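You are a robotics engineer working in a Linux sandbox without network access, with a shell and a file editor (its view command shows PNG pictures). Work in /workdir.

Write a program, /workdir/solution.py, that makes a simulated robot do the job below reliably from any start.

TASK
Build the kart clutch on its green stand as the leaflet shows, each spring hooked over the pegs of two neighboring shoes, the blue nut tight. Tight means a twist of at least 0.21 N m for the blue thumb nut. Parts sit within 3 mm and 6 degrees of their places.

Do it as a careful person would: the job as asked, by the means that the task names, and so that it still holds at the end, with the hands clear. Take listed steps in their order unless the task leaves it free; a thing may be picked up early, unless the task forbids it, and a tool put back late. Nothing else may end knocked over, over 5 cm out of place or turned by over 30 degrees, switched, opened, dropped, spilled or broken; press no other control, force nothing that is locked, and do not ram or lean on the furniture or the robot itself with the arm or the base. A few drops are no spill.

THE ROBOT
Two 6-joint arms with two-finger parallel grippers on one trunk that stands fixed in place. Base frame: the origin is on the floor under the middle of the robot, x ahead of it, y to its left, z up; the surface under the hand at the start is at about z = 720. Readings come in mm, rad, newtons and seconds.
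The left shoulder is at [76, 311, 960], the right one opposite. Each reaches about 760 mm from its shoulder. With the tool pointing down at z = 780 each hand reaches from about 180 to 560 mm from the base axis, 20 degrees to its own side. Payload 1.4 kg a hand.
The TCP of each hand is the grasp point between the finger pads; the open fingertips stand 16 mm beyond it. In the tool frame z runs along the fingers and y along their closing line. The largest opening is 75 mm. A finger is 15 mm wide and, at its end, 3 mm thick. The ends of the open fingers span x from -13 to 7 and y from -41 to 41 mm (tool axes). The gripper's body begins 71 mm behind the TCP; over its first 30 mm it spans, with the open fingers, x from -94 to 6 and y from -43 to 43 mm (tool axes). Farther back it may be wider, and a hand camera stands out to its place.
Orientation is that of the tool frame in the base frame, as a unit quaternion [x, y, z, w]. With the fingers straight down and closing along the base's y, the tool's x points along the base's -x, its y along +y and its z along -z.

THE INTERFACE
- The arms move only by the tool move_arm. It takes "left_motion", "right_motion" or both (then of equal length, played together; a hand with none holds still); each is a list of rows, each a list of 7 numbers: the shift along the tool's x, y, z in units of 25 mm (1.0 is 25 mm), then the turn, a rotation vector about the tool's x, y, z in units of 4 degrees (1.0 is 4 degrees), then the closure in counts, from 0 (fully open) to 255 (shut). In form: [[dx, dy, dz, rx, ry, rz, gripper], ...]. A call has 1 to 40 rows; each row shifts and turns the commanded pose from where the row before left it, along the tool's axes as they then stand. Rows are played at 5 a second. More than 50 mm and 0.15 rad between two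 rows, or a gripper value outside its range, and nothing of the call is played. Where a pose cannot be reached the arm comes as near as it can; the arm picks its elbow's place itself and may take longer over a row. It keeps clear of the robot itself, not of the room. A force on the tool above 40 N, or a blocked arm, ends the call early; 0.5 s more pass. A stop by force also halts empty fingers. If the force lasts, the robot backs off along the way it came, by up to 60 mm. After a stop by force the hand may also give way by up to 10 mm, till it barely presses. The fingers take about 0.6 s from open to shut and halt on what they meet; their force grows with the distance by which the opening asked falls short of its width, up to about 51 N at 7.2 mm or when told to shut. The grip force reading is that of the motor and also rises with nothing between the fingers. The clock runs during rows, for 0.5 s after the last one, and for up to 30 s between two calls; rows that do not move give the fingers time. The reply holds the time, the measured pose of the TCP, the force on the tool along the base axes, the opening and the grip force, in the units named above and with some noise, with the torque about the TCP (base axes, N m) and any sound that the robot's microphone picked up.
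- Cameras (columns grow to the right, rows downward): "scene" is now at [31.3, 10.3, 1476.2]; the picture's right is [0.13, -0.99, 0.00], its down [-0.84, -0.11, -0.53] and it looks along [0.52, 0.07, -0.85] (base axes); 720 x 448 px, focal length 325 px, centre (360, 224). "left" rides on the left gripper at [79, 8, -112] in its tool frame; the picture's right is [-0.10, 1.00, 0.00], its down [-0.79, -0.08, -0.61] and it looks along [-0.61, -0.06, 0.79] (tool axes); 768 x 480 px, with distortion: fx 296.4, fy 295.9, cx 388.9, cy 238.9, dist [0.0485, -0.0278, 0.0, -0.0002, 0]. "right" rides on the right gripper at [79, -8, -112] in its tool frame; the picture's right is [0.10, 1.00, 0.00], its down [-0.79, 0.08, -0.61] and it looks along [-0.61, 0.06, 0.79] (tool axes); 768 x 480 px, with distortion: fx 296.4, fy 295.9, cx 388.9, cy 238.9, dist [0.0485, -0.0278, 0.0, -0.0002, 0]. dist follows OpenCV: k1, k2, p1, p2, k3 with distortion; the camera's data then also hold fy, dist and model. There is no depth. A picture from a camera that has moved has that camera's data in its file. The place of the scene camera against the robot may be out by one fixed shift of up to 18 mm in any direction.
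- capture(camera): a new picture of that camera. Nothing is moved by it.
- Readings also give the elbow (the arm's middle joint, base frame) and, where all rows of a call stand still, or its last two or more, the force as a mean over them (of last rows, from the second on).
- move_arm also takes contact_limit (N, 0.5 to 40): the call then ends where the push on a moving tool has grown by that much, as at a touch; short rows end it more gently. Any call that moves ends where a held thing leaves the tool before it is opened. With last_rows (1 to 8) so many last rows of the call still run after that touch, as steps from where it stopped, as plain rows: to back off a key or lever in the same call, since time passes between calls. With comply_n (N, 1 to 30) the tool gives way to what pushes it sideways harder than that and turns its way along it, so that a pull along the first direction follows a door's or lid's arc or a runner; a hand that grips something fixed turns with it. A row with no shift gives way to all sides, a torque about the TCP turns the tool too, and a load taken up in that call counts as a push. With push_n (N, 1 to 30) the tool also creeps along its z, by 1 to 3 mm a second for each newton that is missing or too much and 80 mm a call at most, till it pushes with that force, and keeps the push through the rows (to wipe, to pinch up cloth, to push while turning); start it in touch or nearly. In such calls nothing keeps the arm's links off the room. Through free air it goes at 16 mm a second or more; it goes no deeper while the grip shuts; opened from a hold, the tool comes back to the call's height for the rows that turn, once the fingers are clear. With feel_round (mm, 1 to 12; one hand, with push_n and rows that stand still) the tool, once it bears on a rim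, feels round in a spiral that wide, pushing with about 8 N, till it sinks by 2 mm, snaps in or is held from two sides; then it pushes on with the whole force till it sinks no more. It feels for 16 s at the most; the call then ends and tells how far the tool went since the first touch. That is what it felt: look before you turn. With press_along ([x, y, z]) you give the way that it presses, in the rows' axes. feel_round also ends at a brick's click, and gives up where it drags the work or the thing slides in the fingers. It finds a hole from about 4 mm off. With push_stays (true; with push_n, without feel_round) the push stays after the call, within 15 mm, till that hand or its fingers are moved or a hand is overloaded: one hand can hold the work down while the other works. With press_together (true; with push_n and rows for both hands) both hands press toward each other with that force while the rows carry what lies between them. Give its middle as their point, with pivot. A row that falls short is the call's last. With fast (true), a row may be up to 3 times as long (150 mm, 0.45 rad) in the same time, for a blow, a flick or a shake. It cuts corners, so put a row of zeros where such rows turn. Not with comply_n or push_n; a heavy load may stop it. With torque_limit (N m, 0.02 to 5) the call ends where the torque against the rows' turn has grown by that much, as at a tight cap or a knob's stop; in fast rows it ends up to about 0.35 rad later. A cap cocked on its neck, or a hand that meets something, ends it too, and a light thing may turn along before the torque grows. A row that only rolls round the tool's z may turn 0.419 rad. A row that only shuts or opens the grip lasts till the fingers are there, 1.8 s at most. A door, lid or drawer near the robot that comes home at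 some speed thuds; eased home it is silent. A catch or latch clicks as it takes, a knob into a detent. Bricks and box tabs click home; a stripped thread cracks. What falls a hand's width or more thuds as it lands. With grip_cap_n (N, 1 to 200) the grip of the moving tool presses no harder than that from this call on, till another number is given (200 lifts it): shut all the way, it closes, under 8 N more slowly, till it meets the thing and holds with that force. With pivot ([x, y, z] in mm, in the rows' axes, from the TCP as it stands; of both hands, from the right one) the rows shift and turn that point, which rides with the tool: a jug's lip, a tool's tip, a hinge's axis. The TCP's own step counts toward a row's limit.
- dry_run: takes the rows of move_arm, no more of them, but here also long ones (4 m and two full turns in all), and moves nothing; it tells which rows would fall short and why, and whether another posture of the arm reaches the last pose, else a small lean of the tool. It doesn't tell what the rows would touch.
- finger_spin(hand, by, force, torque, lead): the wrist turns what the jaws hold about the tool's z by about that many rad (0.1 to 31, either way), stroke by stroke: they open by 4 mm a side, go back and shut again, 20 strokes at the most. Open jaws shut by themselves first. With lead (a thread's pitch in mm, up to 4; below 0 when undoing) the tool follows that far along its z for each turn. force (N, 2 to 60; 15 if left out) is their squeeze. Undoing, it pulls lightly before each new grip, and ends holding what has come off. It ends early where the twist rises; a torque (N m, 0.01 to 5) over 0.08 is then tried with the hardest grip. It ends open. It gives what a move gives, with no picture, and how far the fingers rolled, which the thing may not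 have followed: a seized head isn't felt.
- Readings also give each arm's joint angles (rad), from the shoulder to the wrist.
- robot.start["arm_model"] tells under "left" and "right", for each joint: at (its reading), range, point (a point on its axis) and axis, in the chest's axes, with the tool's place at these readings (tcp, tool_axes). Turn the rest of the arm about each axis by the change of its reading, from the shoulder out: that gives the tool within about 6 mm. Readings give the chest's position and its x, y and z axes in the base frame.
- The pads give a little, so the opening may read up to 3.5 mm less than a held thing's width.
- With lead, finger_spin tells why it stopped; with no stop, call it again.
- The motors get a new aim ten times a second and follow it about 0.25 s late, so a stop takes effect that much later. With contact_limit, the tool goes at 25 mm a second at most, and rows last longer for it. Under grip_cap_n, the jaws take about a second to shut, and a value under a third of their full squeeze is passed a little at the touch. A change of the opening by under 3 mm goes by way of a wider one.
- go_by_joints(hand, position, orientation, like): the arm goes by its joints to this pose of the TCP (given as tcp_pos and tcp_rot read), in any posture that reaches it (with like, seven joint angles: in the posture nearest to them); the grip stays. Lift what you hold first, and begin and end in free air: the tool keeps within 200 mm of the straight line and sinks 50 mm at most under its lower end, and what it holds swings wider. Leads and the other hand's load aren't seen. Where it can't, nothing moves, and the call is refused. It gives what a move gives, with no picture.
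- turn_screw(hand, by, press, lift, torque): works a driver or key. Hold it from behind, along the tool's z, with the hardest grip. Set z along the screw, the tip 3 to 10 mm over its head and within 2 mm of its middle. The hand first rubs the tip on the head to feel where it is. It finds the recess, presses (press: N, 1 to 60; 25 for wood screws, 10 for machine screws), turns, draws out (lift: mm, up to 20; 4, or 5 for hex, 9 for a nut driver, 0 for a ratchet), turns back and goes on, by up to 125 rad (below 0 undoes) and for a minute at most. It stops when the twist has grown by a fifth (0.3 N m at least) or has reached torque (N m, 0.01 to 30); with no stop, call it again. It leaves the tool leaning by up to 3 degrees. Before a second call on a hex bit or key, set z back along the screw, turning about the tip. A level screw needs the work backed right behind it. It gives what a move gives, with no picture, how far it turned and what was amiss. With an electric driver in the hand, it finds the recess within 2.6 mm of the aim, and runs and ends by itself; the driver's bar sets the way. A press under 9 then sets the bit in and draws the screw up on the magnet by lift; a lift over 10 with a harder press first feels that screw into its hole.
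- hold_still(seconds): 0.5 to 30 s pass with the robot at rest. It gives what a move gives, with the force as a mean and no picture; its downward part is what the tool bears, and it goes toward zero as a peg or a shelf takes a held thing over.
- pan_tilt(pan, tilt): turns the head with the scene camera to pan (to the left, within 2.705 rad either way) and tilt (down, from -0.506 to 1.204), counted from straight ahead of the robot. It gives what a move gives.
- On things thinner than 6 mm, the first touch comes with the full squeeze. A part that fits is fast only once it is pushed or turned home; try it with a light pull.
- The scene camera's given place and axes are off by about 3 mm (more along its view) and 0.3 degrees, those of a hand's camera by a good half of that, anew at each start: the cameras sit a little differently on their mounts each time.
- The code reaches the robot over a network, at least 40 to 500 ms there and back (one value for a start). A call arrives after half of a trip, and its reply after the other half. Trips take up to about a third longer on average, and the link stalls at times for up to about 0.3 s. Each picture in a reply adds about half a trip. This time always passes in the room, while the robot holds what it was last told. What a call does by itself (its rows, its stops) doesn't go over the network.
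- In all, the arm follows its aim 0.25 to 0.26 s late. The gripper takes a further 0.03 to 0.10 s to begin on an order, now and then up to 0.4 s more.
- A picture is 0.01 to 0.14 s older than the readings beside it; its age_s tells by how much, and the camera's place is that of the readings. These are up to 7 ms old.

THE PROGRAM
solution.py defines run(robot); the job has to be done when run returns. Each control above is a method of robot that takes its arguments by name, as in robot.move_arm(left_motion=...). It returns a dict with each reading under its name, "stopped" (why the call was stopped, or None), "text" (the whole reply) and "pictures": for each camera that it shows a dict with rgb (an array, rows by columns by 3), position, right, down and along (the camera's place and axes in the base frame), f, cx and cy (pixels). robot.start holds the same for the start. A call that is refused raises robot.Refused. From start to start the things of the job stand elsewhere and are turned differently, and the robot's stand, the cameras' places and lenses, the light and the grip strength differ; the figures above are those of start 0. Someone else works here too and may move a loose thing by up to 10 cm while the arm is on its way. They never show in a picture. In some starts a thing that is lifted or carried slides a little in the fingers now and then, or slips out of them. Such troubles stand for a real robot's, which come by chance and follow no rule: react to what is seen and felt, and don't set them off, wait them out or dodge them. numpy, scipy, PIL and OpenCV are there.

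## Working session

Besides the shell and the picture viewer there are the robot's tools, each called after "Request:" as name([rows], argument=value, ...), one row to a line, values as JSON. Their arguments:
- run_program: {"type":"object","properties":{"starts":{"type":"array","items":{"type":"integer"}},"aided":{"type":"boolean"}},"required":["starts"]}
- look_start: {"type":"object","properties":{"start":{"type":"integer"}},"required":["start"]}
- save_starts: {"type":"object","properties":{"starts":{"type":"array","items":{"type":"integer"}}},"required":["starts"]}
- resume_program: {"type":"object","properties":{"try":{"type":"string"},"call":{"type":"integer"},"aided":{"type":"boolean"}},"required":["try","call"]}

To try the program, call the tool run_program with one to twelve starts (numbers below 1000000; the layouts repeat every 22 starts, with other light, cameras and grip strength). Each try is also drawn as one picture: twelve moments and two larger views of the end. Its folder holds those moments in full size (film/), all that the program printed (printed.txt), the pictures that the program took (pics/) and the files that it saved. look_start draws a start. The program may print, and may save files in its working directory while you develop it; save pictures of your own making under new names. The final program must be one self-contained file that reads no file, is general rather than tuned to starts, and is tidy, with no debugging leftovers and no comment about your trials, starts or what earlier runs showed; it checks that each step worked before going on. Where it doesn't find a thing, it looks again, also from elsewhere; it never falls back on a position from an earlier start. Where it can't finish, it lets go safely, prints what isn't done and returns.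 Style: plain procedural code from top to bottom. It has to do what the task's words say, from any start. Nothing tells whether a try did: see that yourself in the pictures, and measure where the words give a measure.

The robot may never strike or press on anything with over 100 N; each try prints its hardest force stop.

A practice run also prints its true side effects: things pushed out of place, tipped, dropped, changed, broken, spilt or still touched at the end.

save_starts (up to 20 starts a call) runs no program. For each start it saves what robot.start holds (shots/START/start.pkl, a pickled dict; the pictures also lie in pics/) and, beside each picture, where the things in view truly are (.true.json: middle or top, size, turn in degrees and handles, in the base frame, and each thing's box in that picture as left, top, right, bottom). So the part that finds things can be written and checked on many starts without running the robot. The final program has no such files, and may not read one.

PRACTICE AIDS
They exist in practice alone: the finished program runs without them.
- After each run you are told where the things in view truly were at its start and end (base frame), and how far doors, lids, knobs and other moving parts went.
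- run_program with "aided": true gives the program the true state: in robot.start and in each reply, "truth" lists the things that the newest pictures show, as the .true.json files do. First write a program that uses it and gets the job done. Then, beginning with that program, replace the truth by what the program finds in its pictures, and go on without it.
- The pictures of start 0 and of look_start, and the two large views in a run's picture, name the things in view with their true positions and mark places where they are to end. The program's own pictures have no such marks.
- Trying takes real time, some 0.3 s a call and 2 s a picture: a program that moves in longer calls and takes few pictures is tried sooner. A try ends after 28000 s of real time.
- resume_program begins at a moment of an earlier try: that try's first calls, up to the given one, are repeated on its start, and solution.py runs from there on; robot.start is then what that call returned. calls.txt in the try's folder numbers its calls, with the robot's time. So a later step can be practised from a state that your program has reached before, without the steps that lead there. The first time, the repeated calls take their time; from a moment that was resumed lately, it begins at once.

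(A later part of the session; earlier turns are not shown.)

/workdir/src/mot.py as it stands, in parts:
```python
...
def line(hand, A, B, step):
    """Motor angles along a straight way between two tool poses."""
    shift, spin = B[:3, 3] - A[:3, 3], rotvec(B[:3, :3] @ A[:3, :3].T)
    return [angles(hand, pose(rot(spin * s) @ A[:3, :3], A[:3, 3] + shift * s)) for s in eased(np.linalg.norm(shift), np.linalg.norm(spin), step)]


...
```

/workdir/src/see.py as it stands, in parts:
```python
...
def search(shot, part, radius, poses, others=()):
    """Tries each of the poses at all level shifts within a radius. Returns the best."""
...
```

```bash
cd /workdir && for s in 24 25 26; do echo == $s; grep -n "TIGHT" -B9 -A12 runs/018_start$s/log.txt | cut -d- -f2- | cut -c1-150; done
```

```text
== 24
2302   nip 0.119 went 0.070 twist 0.43 30.3 50.0 [([460.0, 100.0, 825.0], 131.0)]
2303   nip 0.131 went 0.080 twist 0.46 30.3 49.9 [([460.0, 100.0, 825.0], 130.0)]
2304   nip 0.143 went 0.091 twist 0.49 30.3 50.2 [([460.0, 100.0, 825.0], 130.0)]
2306   nip 0.155 went 0.101 twist 0.48 30.3 49.6 [([460.0, 100.0, 825.0], 129.0)]
2307   nip 0.167 went 0.114 twist 0.54 30.3 49.6 [([460.0, 100.0, 825.0], 129.0)]
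2310   nip 0.179 went 0.126 twist 0.48 30.3 49.6 [([460.0, 100.0, 825.0], 128.0)]
2311   nip 0.191 went 0.135 twist 0.45 30.3 49.8 [([460.0, 100.0, 825.0], 127.0)]
2313   nip 0.203 went 0.148 twist 0.50 30.3 50.4 [([460.0, 100.0, 825.0], 127.0)]
2314   nip 0.215 went 0.165 twist 0.53 30.3 49.9 [([460.0, 100.0, 825.0], 126.0)]
615:2315 TIGHT
2317   strip 0.040 went 0.004 twist 0.40 30.3 [([460.0, 100.0, 825.0], 126.0)] []
2318   strip 0.055 went 0.009 twist 0.43 30.3 [([460.0, 100.0, 825.0], 125.0)] []
2320   strip 0.070 went 0.017 twist 0.50 30.3 [([460.0, 100.0, 825.0], 125.0)] []
2322   strip 0.085 went 0.034 twist 0.50 30.3 [([460.0, 100.0, 825.0], 124.0)] []
2323   strip 0.100 went 0.047 twist 0.52 30.3 [([460.0, 100.0, 825.0], 123.0)] []
2325   strip 0.115 went 0.062 twist 0.54 30.3 [([460.0, 100.0, 825.0], 123.0)] []
2327   strip 0.130 went 0.077 twist 0.52 30.3 [([460.0, 100.0, 825.0], 122.0)] []
2328   strip 0.145 went 0.092 twist 0.56 30.3 [([460.0, 100.0, 825.0], 121.0)] []
2330   strip 0.200 went 0.119 twist 0.77 30.4 [([460.0, 100.0, 825.0], 120.0)] []
2332   strip 0.250 went 0.157 twist 0.79 30.4 [([460.0, 100.0, 825.0], 118.0)] []
2333   strip 0.300 went 0.200 twist 0.85 30.4 [([460.0, 100.0, 825.0], 117.0)] []
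2337   stand 0.60 [444.05  93.83 720.1 ] [0.41 1.36 0.1 ] [-0.14 -0.04  0.07] yaws [ 0.9 -1.8 -0.4  0.  -2.4] [-0.3 -0.4  0.6  0.9]
== 25
1973   nip 0.107 went 0.066 twist 0.39 30.4 54.9 [([460.0, 50.0, 825.0], 153.0)]
1975   nip 0.119 went 0.075 twist 0.41 30.6 54.8 [([460.0, 50.0, 825.0], 153.0)]
1976   nip 0.131 went 0.086 twist 0.43 30.6 55.2 [([460.0, 50.0, 825.0], 153.0)]
1978   nip 0.143 went 0.096 twist 0.49 30.6 55.2 [([460.0, 50.0, 825.0], 152.0)]
1979   nip 0.155 went 0.108 twist 0.49 30.6 54.7 [([460.0, 50.0, 825.0], 152.0)]
1981   nip 0.167 went 0.117 twist 0.45 30.6 55.0 [([460.0, 50.0, 825.0], 151.0)]
1982   nip 0.179 went 0.127 twist 0.46 30.6 55.3 [([460.0, 50.0, 825.0], 151.0)]
1984   nip 0.191 went 0.139 twist 0.48 30.6 55.0 [([460.0, 50.0, 825.0], 150.0)]
1985   nip 0.203 went 0.153 twist 0.52 30.6 55.5 [([460.0, 50.0, 825.0], 150.0)]
517:1987 TIGHT
1988   strip 0.040 went 0.007 twist 0.36 30.3 [([460.0, 50.0, 825.0], 149.0)] []
1990   strip 0.055 went 0.012 twist 0.42 30.3 [([460.0, 50.0, 825.0], 149.0)] []
1992   strip 0.070 went 0.022 twist 0.47 30.3 [([460.0, 50.0, 825.0], 149.0)] []
1994   strip 0.085 went 0.035 twist 0.52 30.3 [([460.0, 50.0, 825.0], 148.0)] []
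1996   strip 0.100 went 0.050 twist 0.56 30.3 [([460.0, 50.0, 825.0], 147.0)] []
1997   strip 0.115 went 0.065 twist 0.54 30.3 [([460.0, 50.0, 825.0], 147.0)] []
1999   strip 0.130 went 0.077 twist 0.47 30.3 [([460.0, 50.0, 825.0], 146.0)] []
2001   strip 0.145 went 0.094 twist 0.50 30.2 [([460.0, 50.0, 825.0], 146.0)] []
2003   strip 0.200 went 0.148 twist 0.49 29.9 [([460.0, 50.0, 825.0], 145.0)] []
2005   strip 0.250 went 0.192 twist 0.54 30.0 [([460.0, 50.0, 825.0], 144.0)] []
2007   strip 0.300 went 0.228 twist 0.65 29.9 [([460.0, 50.0, 825.0], 143.0)] []
2011   stand 0.69 [462.8   46.97 720.01] [ 0.9  -0.29  0.01] [-0.09 -0.   -0.24] yaws [-0.8 -0.4 -0.6  4.3  0.1] [-0.3 -0.4  0.4  0.1]
== 26
1977   nip 0.131 went 0.104 twist 0.50 30.7 60.1 [([460.0, 0.0, 825.0], -52.0)]
1978   nip 0.143 went 0.118 twist 0.44 30.7 59.9 [([460.0, 0.0, 825.0], -53.0)]
1979   nip 0.155 went 0.127 twist 0.42 30.7 60.2 [([460.0, 0.0, 825.0], -53.0)]
1981   nip 0.167 went 0.131 twist 0.38 30.7 60.1 [([460.0, 0.0, 825.0], -54.0)]
1982   nip 0.179 went 0.144 twist 0.51 30.7 60.1 [([460.0, 0.0, 825.0], -54.0)]
1985   nip 0.191 went 0.158 twist 0.42 31.1 60.3 [([460.0, 0.0, 825.0], -55.0)]
1986   nip 0.203 went 0.165 twist 0.39 31.1 59.5 [([460.0, 0.0, 825.0], -55.0)]
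1988   nip 0.215 went 0.174 twist 0.46 30.6 59.9 [([460.0, 0.0, 825.0], -56.0)]
1989   nip 0.227 went 0.191 twist 0.52 30.6 60.1 [([460.0, 0.0, 825.0], -56.0)]
528:1990 TIGHT
1991   strip 0.040 went 0.007 twist 0.46 31.1 [([460.0, 0.0, 825.0], -57.0)] []
1993   strip 0.055 went 0.021 twist 0.53 31.1 [([460.0, 0.0, 825.0], -58.0)] []
1994   strip 0.070 went 0.035 twist 0.49 31.1 [([460.0, 0.0, 825.0], -58.0)] []
1996   strip 0.085 went 0.048 twist 0.48 31.1 [([460.0, 0.0, 825.0], -59.0)] []
1998   strip 0.100 went 0.060 twist 0.49 31.1 [([460.0, 0.0, 825.0], -60.0)] []
1999   strip 0.115 went 0.074 twist 0.52 31.1 [([460.0, 0.0, 825.0], -60.0)] []
2001   strip 0.130 went 0.083 twist 0.49 31.1 [([460.0, 0.0, 825.0], -61.0)] []
2002   strip 0.145 went 0.101 twist 0.52 31.1 [([460.0, 0.0, 825.0], -61.0)] []
2004   strip 0.200 went 0.137 twist 0.71 31.1 [([460.0, 0.0, 825.0], -63.0)] []
2005   strip 0.250 went 0.186 twist 0.75 30.7 [([460.0, 0.0, 825.0], -64.0)] []
2007   strip 0.300 went 0.238 twist 0.73 30.7 [([460.0, 0.0, 825.0], -66.0)] []
2010   stand 0.60 [451.23  -5.34 720.15] [-0.4   0.35  0.15] [-0.02 -0.05  0.02] yaws [ 0.9 -2.7  2.3  1.7  1. ] [ 0.4 -0.   0.8  0.7]
```

```bash
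cd /workdir && cat > t62.py <<'EOF'
import re,sys,numpy as np,matplotlib
matplotlib.use('Agg')
import matplotlib.pyplot as plt
runs=sys.argv[1].split(',')
fig,ax=plt.subplots(len(runs),1,figsize=(14,2.2*len(runs)))
for a,r in zip(ax,runs):
    X=[];Y=[];K=[]
    for l in open(f'runs/{r}/log.txt'):
        m=re.search(r'(nip|strip) (\S+) went (\S+) twist (\S+).*\[\(\[.*?, (\S+)\], (\S+)\)\]',l)
        if m: X.append(float(m[6]));Y.append(float(m[4]));K.append(m[1]=='strip')
    X=np.array(X);d=(-np.diff(X)+30)%360-30;X=np.r_[0,np.cumsum(d)];X-=X[-1]
    a.scatter(X,Y,c=['r' if k else 'b' for k in K],s=8);a.set_xlim(-400,5);a.grid();a.set_title(r,fontsize=8)
plt.tight_layout();plt.savefig('v/a.png',dpi=80)
EOF
python3 t62.py 018_start23,018_start24,018_start25,018_start26,018_start27,018_start28,018_start29; grep -A60 " tighten" runs/018_start24/log.txt | grep -v stand | head -12 | cut -c1-150; grep -B40 "TIGHT" runs/018_start24/log.txt | grep -v " stand" | cut -c1-150
```

```text
1755 tighten left -160.014241854359 -239.99999999999997 119.99999999999999
1771   nip 0.035 went 0.022 twist 0.09 30.6 49.8 [([460.0, 100.0, 834.0], 147.0)]
1778   stroke [0.05, 0.0, 0.11] [-1.79  0.1   0.8 ] 31.6 17.3
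1790   nip 0.035 went 0.026 twist 0.07 31.0 50.0 [([460.0, 100.0, 834.0], 26.0)]
1797   stroke [0.01, 0.07, 0.13] [-1.73  0.67 -0.41] 31.4 16.7
1810   nip 0.035 went 0.030 twist 0.12 30.8 50.6 [([460.0, 100.0, 833.0], -95.0)]
1817   stroke [-0.03, 0.02, 0.08] [ 0.4   0.27 -1.23] 31.1 16.6
1829   nip 0.035 went 0.032 twist 0.10 31.1 50.3 [([460.0, 100.0, 833.0], 143.0)]
1836   stroke [-0.01, 0.0, 0.11] [-1.4   0.44 -4.9 ] 31.2 16.7
1849   nip 0.035 went 0.032 twist 0.12 30.5 50.6 [([460.0, 100.0, 832.0], 22.0)]
1856   stroke [-0.05, 0.02, 0.13] [ 1.22  1.   -0.62] 30.9 17.1
1868   nip 0.035 went 0.035 twist 0.12 30.2 49.8 [([460.0, 100.0, 832.0], -100.0)]
2230   nip 0.239 went 0.199 twist 0.47 30.7 49.3 [([460.0, 100.0, 825.0], 144.0)]
2235 STOP left stopped in row 19 (left hand): the held thing left the tool; the commanded pose is now the measured one ["left joints allow a turn abou
2235   stroke [-0.04, 0.02, -0.03] [20.57  3.85  4.37] 5.6 0.1
2248   nip 0.035 went 0.002 twist 0.30 30.7 50.3 [([460.0, 100.0, 825.0], 144.0)]
2249   nip 0.047 went 0.006 twist 0.34 30.7 49.8 [([460.0, 100.0, 825.0], 144.0)]
2250   nip 0.059 went 0.013 twist 0.36 30.7 49.7 [([460.0, 100.0, 825.0], 143.0)]
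2252   nip 0.071 went 0.024 twist 0.44 30.7 50.0 [([460.0, 100.0, 825.0], 143.0)]
2253   nip 0.083 went 0.034 twist 0.37 30.8 49.7 [([460.0, 100.0, 825.0], 142.0)]
2255   nip 0.095 went 0.045 twist 0.42 30.8 50.2 [([460.0, 100.0, 825.0], 142.0)]
2256   nip 0.107 went 0.056 twist 0.44 30.8 50.5 [([460.0, 100.0, 825.0], 141.0)]
2258   nip 0.119 went 0.067 twist 0.41 30.8 50.1 [([460.0, 100.0, 825.0], 141.0)]
2259   nip 0.131 went 0.082 twist 0.44 30.8 49.9 [([460.0, 100.0, 825.0], 140.0)]
2260   nip 0.143 went 0.090 twist 0.46 30.8 50.1 [([460.0, 100.0, 825.0], 139.0)]
2262   nip 0.155 went 0.103 twist 0.45 30.8 50.2 [([460.0, 100.0, 825.0], 139.0)]
2263   nip 0.167 went 0.116 twist 0.49 30.8 49.6 [([460.0, 100.0, 825.0], 138.0)]
2265   nip 0.179 went 0.128 twist 0.46 30.8 50.2 [([460.0, 100.0, 825.0], 137.0)]
2266   nip 0.191 went 0.141 twist 0.49 30.8 50.2 [([460.0, 100.0, 825.0], 137.0)]
2268   nip 0.203 went 0.152 twist 0.47 30.8 50.5 [([460.0, 100.0, 825.0], 136.0)]
2269   nip 0.215 went 0.161 twist 0.46 30.8 50.0 [([460.0, 100.0, 825.0], 136.0)]
2270   nip 0.227 went 0.172 twist 0.45 30.8 50.1 [([460.0, 100.0, 825.0], 135.0)]
2272   nip 0.239 went 0.184 twist 0.48 30.8 50.4 [([460.0, 100.0, 825.0], 134.0)]
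2278   stroke [0.0, -0.03, 0.33] [ 1.02  0.04 -4.25] 31.0 12.8
2292   nip 0.035 went 0.003 twist 0.29 30.3 49.7 [([460.0, 100.0, 825.0], 134.0)]
2293   nip 0.047 went 0.005 twist 0.35 30.3 50.2 [([460.0, 100.0, 825.0], 134.0)]
2294   nip 0.059 went 0.015 twist 0.47 30.3 50.2 [([460.0, 100.0, 825.0], 134.0)]
2296   nip 0.071 went 0.024 twist 0.49 30.3 49.6 [([460.0, 100.0, 825.0], 133.0)]
2297   nip 0.083 went 0.037 twist 0.49 30.3 49.5 [([460.0, 100.0, 825.0], 132.0)]
2299   nip 0.095 went 0.049 twist 0.47 30.3 49.6 [([460.0, 100.0, 825.0], 132.0)]
2300   nip 0.107 went 0.058 twist 0.47 30.3 50.1 [([460.0, 100.0, 825.0], 131.0)]
2302   nip 0.119 went 0.070 twist 0.43 30.3 50.0 [([460.0, 100.0, 825.0], 131.0)]
2303   nip 0.131 went 0.080 twist 0.46 30.3 49.9 [([460.0, 100.0, 825.0], 130.0)]
2304   nip 0.143 went 0.091 twist 0.49 30.3 50.2 [([460.0, 100.0, 825.0], 130.0)]
2306   nip 0.155 went 0.101 twist 0.48 30.3 49.6 [([460.0, 100.0, 825.0], 129.0)]
2307   nip 0.167 went 0.114 twist 0.54 30.3 49.6 [([460.0, 100.0, 825.0], 129.0)]
2310   nip 0.179 went 0.126 twist 0.48 30.3 49.6 [([460.0, 100.0, 825.0], 128.0)]
2311   nip 0.191 went 0.135 twist 0.45 30.3 49.8 [([460.0, 100.0, 825.0], 127.0)]
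2313   nip 0.203 went 0.148 twist 0.50 30.3 50.4 [([460.0, 100.0, 825.0], 127.0)]
2314   nip 0.215 went 0.165 twist 0.53 30.3 49.9 [([460.0, 100.0, 825.0], 126.0)]
2315 TIGHTTraceback (most recent call last):
  File "/workdir/t62.py", line 1, in <module>
    import re,sys,numpy as np,matplotlib
ModuleNotFoundError: No module named 'matplotlib'
```

```bash
cd /workdir && cat > t62.py <<'EOF'
import re,sys,numpy as np,cv2
runs=sys.argv[1].split(',')
im=np.full((160*len(runs),1200,3),255,np.uint8)
for i,r in enumerate(runs):
    X=[];Y=[];K=[]
    for l in open(f'runs/{r}/log.txt'):
        m=re.search(r'(nip|strip) (\S+) went (\S+) twist (\S+).*\[\(\[.*?, (\S+)\], (\S+)\)\]',l)
        if m: X.append(float(m[6]));Y.append(float(m[4]));K.append(m[1]=='strip')
    X=np.array(X);d=(-np.diff(X)+30)%360-30;X=np.r_[0,np.cumsum(d)];X-=X[-1]
    y0=160*i+155
    for t in (0,.2,.4,.6,.8): cv2.line(im,(0,int(y0-170*t)),(1200,int(y0-170*t)),(200,200,200) if t else (0,0,0))
    for x in range(0,300,20): cv2.line(im,(1190-4*x,y0),(1190-4*x,y0-140),(225,225,225))
    for x,y,k in zip(X,Y,K): cv2.circle(im,(int(1190+4*x),int(y0-170*y)),2,(0,0,255) if k else (255,0,0),-1)
    cv2.putText(im,r,(5,y0-130),0,.5,(0,0,0))
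cv2.imwrite('v/a.png',im)
EOF
python3 t62.py 018_start23,018_start24,018_start25,018_start26,018_start27,018_start28,018_start29
```

```text
(no output)
```

View /workdir/v/a.png

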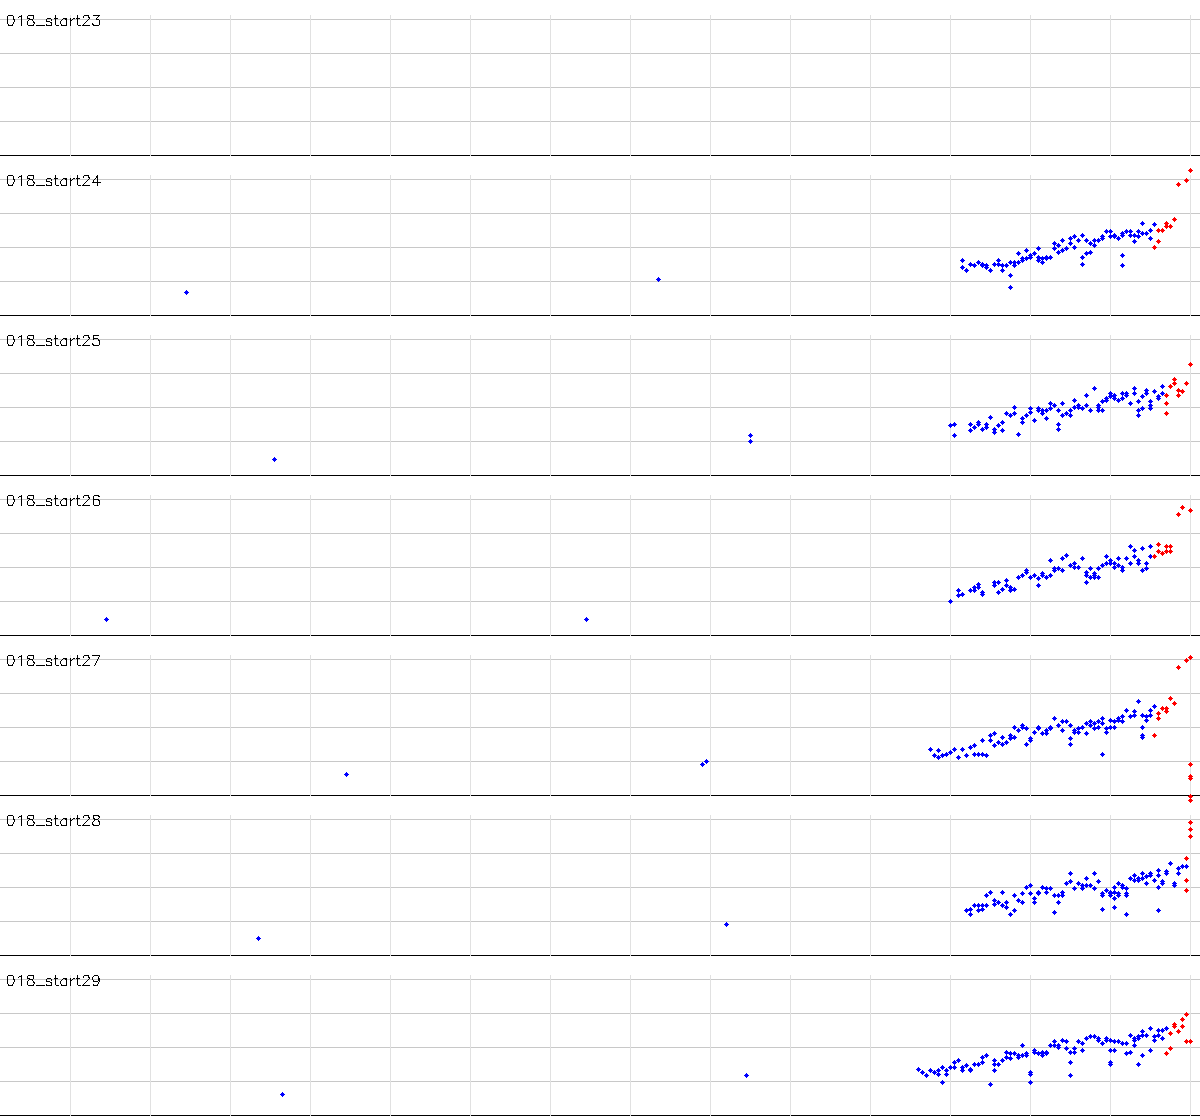

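```bash
cd /workdir && python3 lg.py 018_start33 1500 1800 | cut -c1-230; python3 lg.py 018_start36 300 500 | cut -c1-230; python3 lg.py 018_start39 | cut -c1-230
```

```text
== 018_start33
 h0.55(-0.6,-0.0,-0.6) H0.41(-0.7,-0.0,-2.4) H0.57(-0.8,0.1,1.9) p13 z-1.2 S0.65(-0.1,0.1,0.2)
1625 washer r29.4 t24 g(1.2,-0.8,1.5) h0.69(0.5,0.5,-0.0) M0 p1 z-0.3 S0.74(-1.2,-1.9,2.3) S0.77(0.2,-0.4,-0.7)
1702 nut l31.8 t12
     1727 SETBACK the nut is not where it was
     1743 seek nut [246.35 337.69 719.99] True
1743 nut l31.8 t12
     1748 STOP left None ["left hand out of reach, approached as far as the arm can: row 13 (row 13: the arm would 
     1748 SETBACK the arm was stopped on its way
1748 nut l31.8 t12
     1750 STOP left None ["left hand out of reach, approached as far as the arm can: row 1 (row 1: the arm would me
     1750 SETBACK the arm was stopped on its way
1750 nut l31.8 t-12
     1751 STOP left None ["left hand out of reach, approached as far as the arm can: row 1 (row 1: the arm would me
     1751 SETBACK the arm was stopped on its way
1751 nut l31.8 t-12
     1753 STOP left None ["left hand out of reach, approached as far as the arm can: row 3 (row 3: the arm would me
     1753 SETBACK the arm was stopped on its way
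1753 nut l31.8 t-12
     1755 STOP left None ["left hand out of reach, approached as far as the arm can: row 1 (row 1: the arm would me
     1755 SETBACK the arm was stopped on its way
== 018_start36
 g(0.2,-0.6,-0.4) h0.72(1.4,-0.0,0.2) M3 p4 z-0.4 S0.72(-1.3,-0.2,1.8)
355 shoe r30.4 t24 g(1.1,0.8,-0.4) h0.68(-0.2,0.0,0.0) M1 p1 z-0.3 S0.67(-0.7,0.0,1.3)
397 shoe l30.4 t36 g(1.5,-5.0,0.4) h0.63(-0.7,0.3,-0.3)
     433 STOP left stopped in row 8 (left hand): the force on the tool passed its limit at 40 N (the readings are f M0
     433 SETBACK out of reach M0
     433 SETBACK out of reach M0
     433 SETBACK out of reach M0
     433 SETBACK out of reach M0
     433 SETBACK out of reach M0
     433 SETBACK out of reach M0
     433 SETBACK out of reach M0
     433 SETBACK out of reach M0
     433 SETBACK out of reach
== 018_start39

136 spacer l29.6 t24 g(0.6,0.2,0.7) h0.64(-0.9,0.2,-0.1) M0 p1 z0.4 S0.71(-1.7,1.9,2.0) S0.77(-0.3,-0.5,1.1)
187 plate r27.2 t51 g(2.9,-0.0,0.4) h0.55(-0.4,0.1,-0.3) M0 p30
     445 SETBACK the plate does not go on relay
487 plate r27.2 t24 g(0.5,-0.4,-0.0) h0.57(-0.3,0.1,-0.1) M0 p1 z0.2 S0.66(-0.3,0.0,0.5)
528 shoe r30.4 t12 g(0.2,-1.2,-1.0) h0.78(1.2,0.2,0.4) M3 p4 z1.2 S0.82(-1.2,-0.1,1.9)
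591 shoe r30.4 t-24 g(-0.2,-0.4,0.5) h0.71(-0.2,0.0,0.0) M2 p1 z-0.0 S0.75(0.0,-0.3,-0.7)
625 shoe r30.4 t24 g(0.6,0.9,-0.1) h0.78(-0.4,0.3,0.2) M1 p1 z-0.8 S0.77(-0.8,-0.0,1.5)
669 shoe r30.4 t57 g(0.3,-0.8,4.2) h0.54(-3.0,-0.1,-0.8) relay
716 shoe r30.4 t12 g(-0.2,-1.5,0.1) h0.79(0.1,0.1,0.3) M0 p4 z0.3 S0.84(0.0,-1.2,1.9)
774 weight r8.8 t24 g(-0.3,1.6,1.0) h0.93(-0.0,0.5,-0.0) M3 H0.86(-0.1,-0.2,-3.9) p1 z3.1 S0.82(-0.1,-0.1,0.3)
818 weight r8.8 t24 g(-0.3,-1.7,-1.3) h0.88(-0.3,0.3,-0.0) M0 H0.82(-0.0,-0.2,-4.3) p1 z4.1 S0.78(0.1,0.0,0.5)
856 weight r8.8 t36 g(-0.6,1.4,-0.5) h0.93(0.6,0.3,0.1) M2 p2 z4.0 S0.92(-0.1,0.1,-0.1)
     901 SETBACK the weight is not where it was
     917 seek weight [ 468.63 -312.    724.4 ] False
     932 seek weight [ 500.02 -277.86  724.4 ] True
932 weight r8.8 t0 g(-0.6,-0.2,-0.4) h0.00(0.0,-0.0,0.0) relay
962 weight r8.8 t51 g(4.0,0.9,0.8) h0.00(0.0,0.0,0.0) relay
994 weight l8.8 t36 g(0.3,2.5,0.2) h0.91(0.1,0.2,0.0) M1 p1 z3.8 S0.87(0.4,0.1,0.3) g(-0.3,-1.2,-0.6) g(-1.5,-0.3,-1.5)
1143 spring r7.1 t0 g(1.2,-1.4,-0.6) h0.70(-0.0,0.3,0.1) M3 H0.76(-0.3,-0.1,2.5) p4 z-0.8 S0.74(-0.8,-0.6,0.7)
1213 spring r7.1 t24 g(1.3,-0.3,-0.7) h0.61(0.4,-0.2,-0.1) M0 p1 z-0.6 S0.59(1.0,-0.7,0.6)
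     1259 SETBACK the spring is not where it was
     1277 seek spring [ 582.51 -367.19  731.42] True
     1277 SETBACK the spring is not where it was
     1290 seek spring [ 582.14 -367.16  731.41] True
     1290 SETBACK the spring is not where it was
     1304 seek spring [ 582.05 -367.04  731.41] True
     1304 SETBACK the spring is not where it was
     1317 seek spring [ 582.01 -367.29  731.42] True
     1317 SETBACK the spring is not where it was
     1331 seek spring [ 582.06 -367.19  731.41] True
     1331 SETBACK the spring is not where it was
     1344 seek spring [ 581.98 -367.39  731.41] True
     1344 SETBACK the spring is not where it was
     1358 seek spring [ 582.1  -366.78  731.41] True
     1358 SETBACK the spring is not where it was
     1371 seek spring [ 582.2  -367.13  731.41] True
     1371 SETBACK the spring is not where it was
```

```bash
cd /workdir && python3 lg.py 018_start24,018_start25,018_start26,018_start27,018_start29,018_start33 | grep -v "^ *[0-9]* STOP" | cut -c1-200 | grep -E "==|SETBACK|seek|H0|wiggled| p([5-9]|[12][0-9]) |h0.[0-3]|S0.[0-5]"
```

```text
== 018_start24
138 spacer l29.6 t0 g(-1.3,-1.1,0.1) h0.66(-0.6,0.1,0.0) M0 p1 z4.2 wiggled z2.5 S0.71(-1.5,1.1,4.4) S0.78(0.6,0.3,0.2)
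198 plate l27.2 t0 g(-0.9,0.2,0.1) h0.55(-0.3,0.3,0.1) M0 H0.63(0.1,-0.1,-4.3) p3 z0.1 S0.70(0.1,0.4,1.2)
440 shoe l30.4 t0 g(0.0,-1.8,0.2) h0.74(-0.8,0.2,0.1) M2 p7 z0.2 S0.73(-0.1,0.3,0.8)
705 weight r8.8 t36 g(-0.7,-0.3,-1.9) h0.94(-2.2,-0.0,-0.0) M1 H0.82(0.0,0.1,-4.0) p5 z16.2 wiggled z16.3 wiggled z17.0 wiggled z17.7 wiggled S0.56(-1.1,-0.1,0.5) g(0.8,-1.1,-0.3) g(-1.4,0.3,-1.1) g(-
970 spring r7.1 t24 g(1.8,-0.5,-1.1) h0.56(0.8,0.0,-0.0) M0 p2 z0.5 S0.56(0.5,-0.8,1.4)
1112 spring l7.1 t0 g(1.1,0.3,0.5) h0.78(-0.1,0.3,-0.1) M3 p10 z-0.8 S0.67(-0.2,-0.0,1.2)
1330 bush l24.7 t12 g(-1.0,-0.6,0.8) h0.87(-0.7,0.3,-0.3) M0 p3 z3.0 wiggled z-1.4 S0.69(-0.6,0.5,0.4)
1442 drum l41 t36 g(-0.5,2.0,1.2) h0.55(0.1,0.4,0.2) M0 p14 z1.9 S0.56(1.3,-0.4,0.3)
1595 washer r29.4 t24 g(-0.4,2.3,0.1) h0.72(-1.4,-0.0,-0.3) M0 p4 z15.9 wiggled z5.3 S0.77(-1.9,-2.0,3.8) S0.76(0.3,0.2,-0.9)
== 018_start25
544 weight r8.8 t12 g(0.2,-1.1,0.2) h0.94(0.1,-0.1,-0.0) M3 p3 z8.8 wiggled z6.1 S0.81(0.1,-0.3,-0.4)
1041 spring l7.1 t12 g(-0.8,1.5,-0.2) h0.78(0.6,-0.2,0.0) M1 p1 z-1.0 S0.47(0.3,0.1,-0.4)
     1193 SETBACK the drum is not where it was
     1206 seek drum [567.38 301.25 720.02] False
     1226 seek drum [480.84 339.4  720.14] True
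== 018_start26
     140 seek spacer [ 540.39 -382.82  720.  ] False
     158 seek spacer [ 472.55 -342.8   720.  ] False
     189 seek spacer [564.14  35.73 720.02] True
443 shoe l30.4 t0 g(0.9,-0.6,-0.1) h0.80(0.1,-0.1,0.2) M2 p6 z-0.3 S0.79(0.2,0.4,0.9)
610 weight r8.8 t12 g(0.8,-0.1,0.9) h0.81(0.1,-0.2,-0.0) M2 H0.71(-0.2,0.6,-3.7) p2 z4.6 S0.82(-0.1,-0.1,-0.5)
664 weight r8.8 t12 g(2.1,1.2,0.8) h0.84(-0.4,0.1,-0.1) M0 H0.68(-0.5,0.4,-5.8) p4 z5.2 S0.79(0.3,0.1,0.4)
731 weight r8.8 t12 g(1.4,0.8,1.6) h0.85(-0.1,0.3,-0.1) M3 p3 z9.6 wiggled z5.0 S0.75(-0.1,-0.6,0.2)
858 spring r7.1 t0 g(0.6,0.4,-1.3) h0.65(0.1,0.2,0.0) M3 H0.70(-0.3,-0.1,2.3) p2 z-1.3 S0.68(-0.0,-0.2,0.5)
970 spring r7.1 t12 g(1.4,0.6,-1.9) h0.55(0.2,0.2,0.1) M2 p3 z-0.8 S0.57(0.1,-0.2,0.5)
== 018_start27
151 spacer l29.6 t12 g(-1.1,-0.4,-0.4) h0.68(0.7,0.1,0.1) M0 p2 z3.9 wiggled z2.6 S0.76(-2.6,1.8,3.2) S0.80(-0.6,-0.3,1.0)
600 weight r8.8 t24 g(3.5,3.0,2.7) h0.55(2.3,0.4,0.0) M0 H0.85(0.2,0.1,2.1) p3 z3.6 S0.82(0.2,0.3,0.5)
836 spring r7.1 t0 g(-1.7,0.8,-0.7) h0.68(-0.4,0.3,0.0) M3 H0.75(-0.4,-0.0,2.7) p2 z-0.7 S0.72(-0.1,0.0,0.7)
1090 bush r24.7 t24 g(-0.3,-0.5,-0.5) h0.78(1.0,0.1,-0.5) M0 p1 z16.1 wiggled z-1.4 S0.71(-1.3,-1.2,1.0)
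1198 drum l41 t36 g(0.6,-1.2,0.7) h0.58(-0.1,-0.1,0.1) M0 H0.33(-0.2,0.1,0.2) H0.30(-0.4,0.0,0.4) H0.30(-0.2,0.1,0.3) H0.31(-0.4,0.4,-5.0) p15 z-0.9 S0.60(-0.1,0.2,0.3)
     1419 SETBACK the nut is not where it was
     1432 seek nut [456.37 393.34 719.95] True
== 018_start29
254 shoe l30.4 t12 g(2.6,1.7,-0.5) h0.80(-0.2,-0.1,0.3) M3 p13 z0.3 S0.78(-1.1,0.0,1.8)
     594 SETBACK the shoe slipped out of the fingers
     615 seek shoe [351.21 -82.57 720.  ] True
980 spring l7.1 t0 g(-1.0,0.1,-0.4) h0.82(0.3,-0.2,0.1) M3 H0.81(-0.2,0.0,2.1) p2 z-1.0 S0.76(-0.7,-0.4,0.9)
1272 spring l7.1 t12 g(-1.0,0.8,-0.3) h0.80(0.1,-0.1,0.1) M1 p1 z-1.1 S0.53(0.6,0.6,0.2)
1405 drum l41 t45 g(-0.2,-0.6,0.2) h0.48(2.2,-0.1,0.0) M0 p7 z-0.9 S0.56(0.0,0.0,0.6)
== 018_start33
158 spacer l29.6 t36 g(1.6,1.1,-1.1) h0.76(1.9,0.1,0.4) M0 p9 z0.6 S0.81(-2.6,1.7,1.1) S0.80(-0.4,-0.4,1.7)
296 plate l27.2 t12 g(-0.2,0.2,-0.5) h0.70(-0.2,0.1,0.1) M0 p5 z-0.6 S0.74(0.0,0.1,0.2)
374 shoe l30.4 t0 g(2.0,0.5,-1.0) h0.75(-0.3,0.1,0.3) M3 H0.79(-1.0,0.1,1.6) H0.79(-1.0,0.1,1.6) H0.80(-1.0,0.1,1.5) H0.78(-1.0,0.1,1.6) p9 z-0.4 S0.80(-1.0,-0.1,1.6)
495 shoe r30.4 t12 g(-0.7,-0.5,-0.8) h0.82(0.6,0.2,0.4) M0 p7 z-0.8 S0.84(0.0,-1.1,1.6)
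891 weight r8.8 t45 g(0.9,0.0,1.2) h0.93(-1.1,0.1,-0.0) M3 p5 z1.8 S0.90(-0.0,0.5,0.8)
1081 spring r7.1 t0 g(1.3,0.1,-0.9) h0.72(0.3,0.3,0.1) M3 H0.78(-0.4,0.0,2.7) p1 z-1.2 S0.73(-0.8,-0.9,1.0)
1193 spring r7.1 t24 g(-0.8,0.4,-2.3) h0.49(2.5,-0.0,0.1) M2 p2 z-0.8 S0.57(-0.3,0.9,0.5)
1454 drum l41 t45 g(-1.5,1.0,-0.2) h0.53(-0.1,0.1,-0.1) M0 H0.53(-0.0,-0.0,-1.8) H0.41(-0.7,-0.0,-2.4) H0.57(-0.8,0.1,1.9) p14 z-1.2 S0.65(-0.1,0.1,0.2)
     1727 SETBACK the nut is not where it was
     1743 seek nut [246.35 337.69 719.99] True
     1748 SETBACK the arm was stopped on its way
     1750 SETBACK the arm was stopped on its way
     1751 SETBACK the arm was stopped on its way
     1753 SETBACK the arm was stopped on its way
     1755 SETBACK the arm was stopped on its way
```

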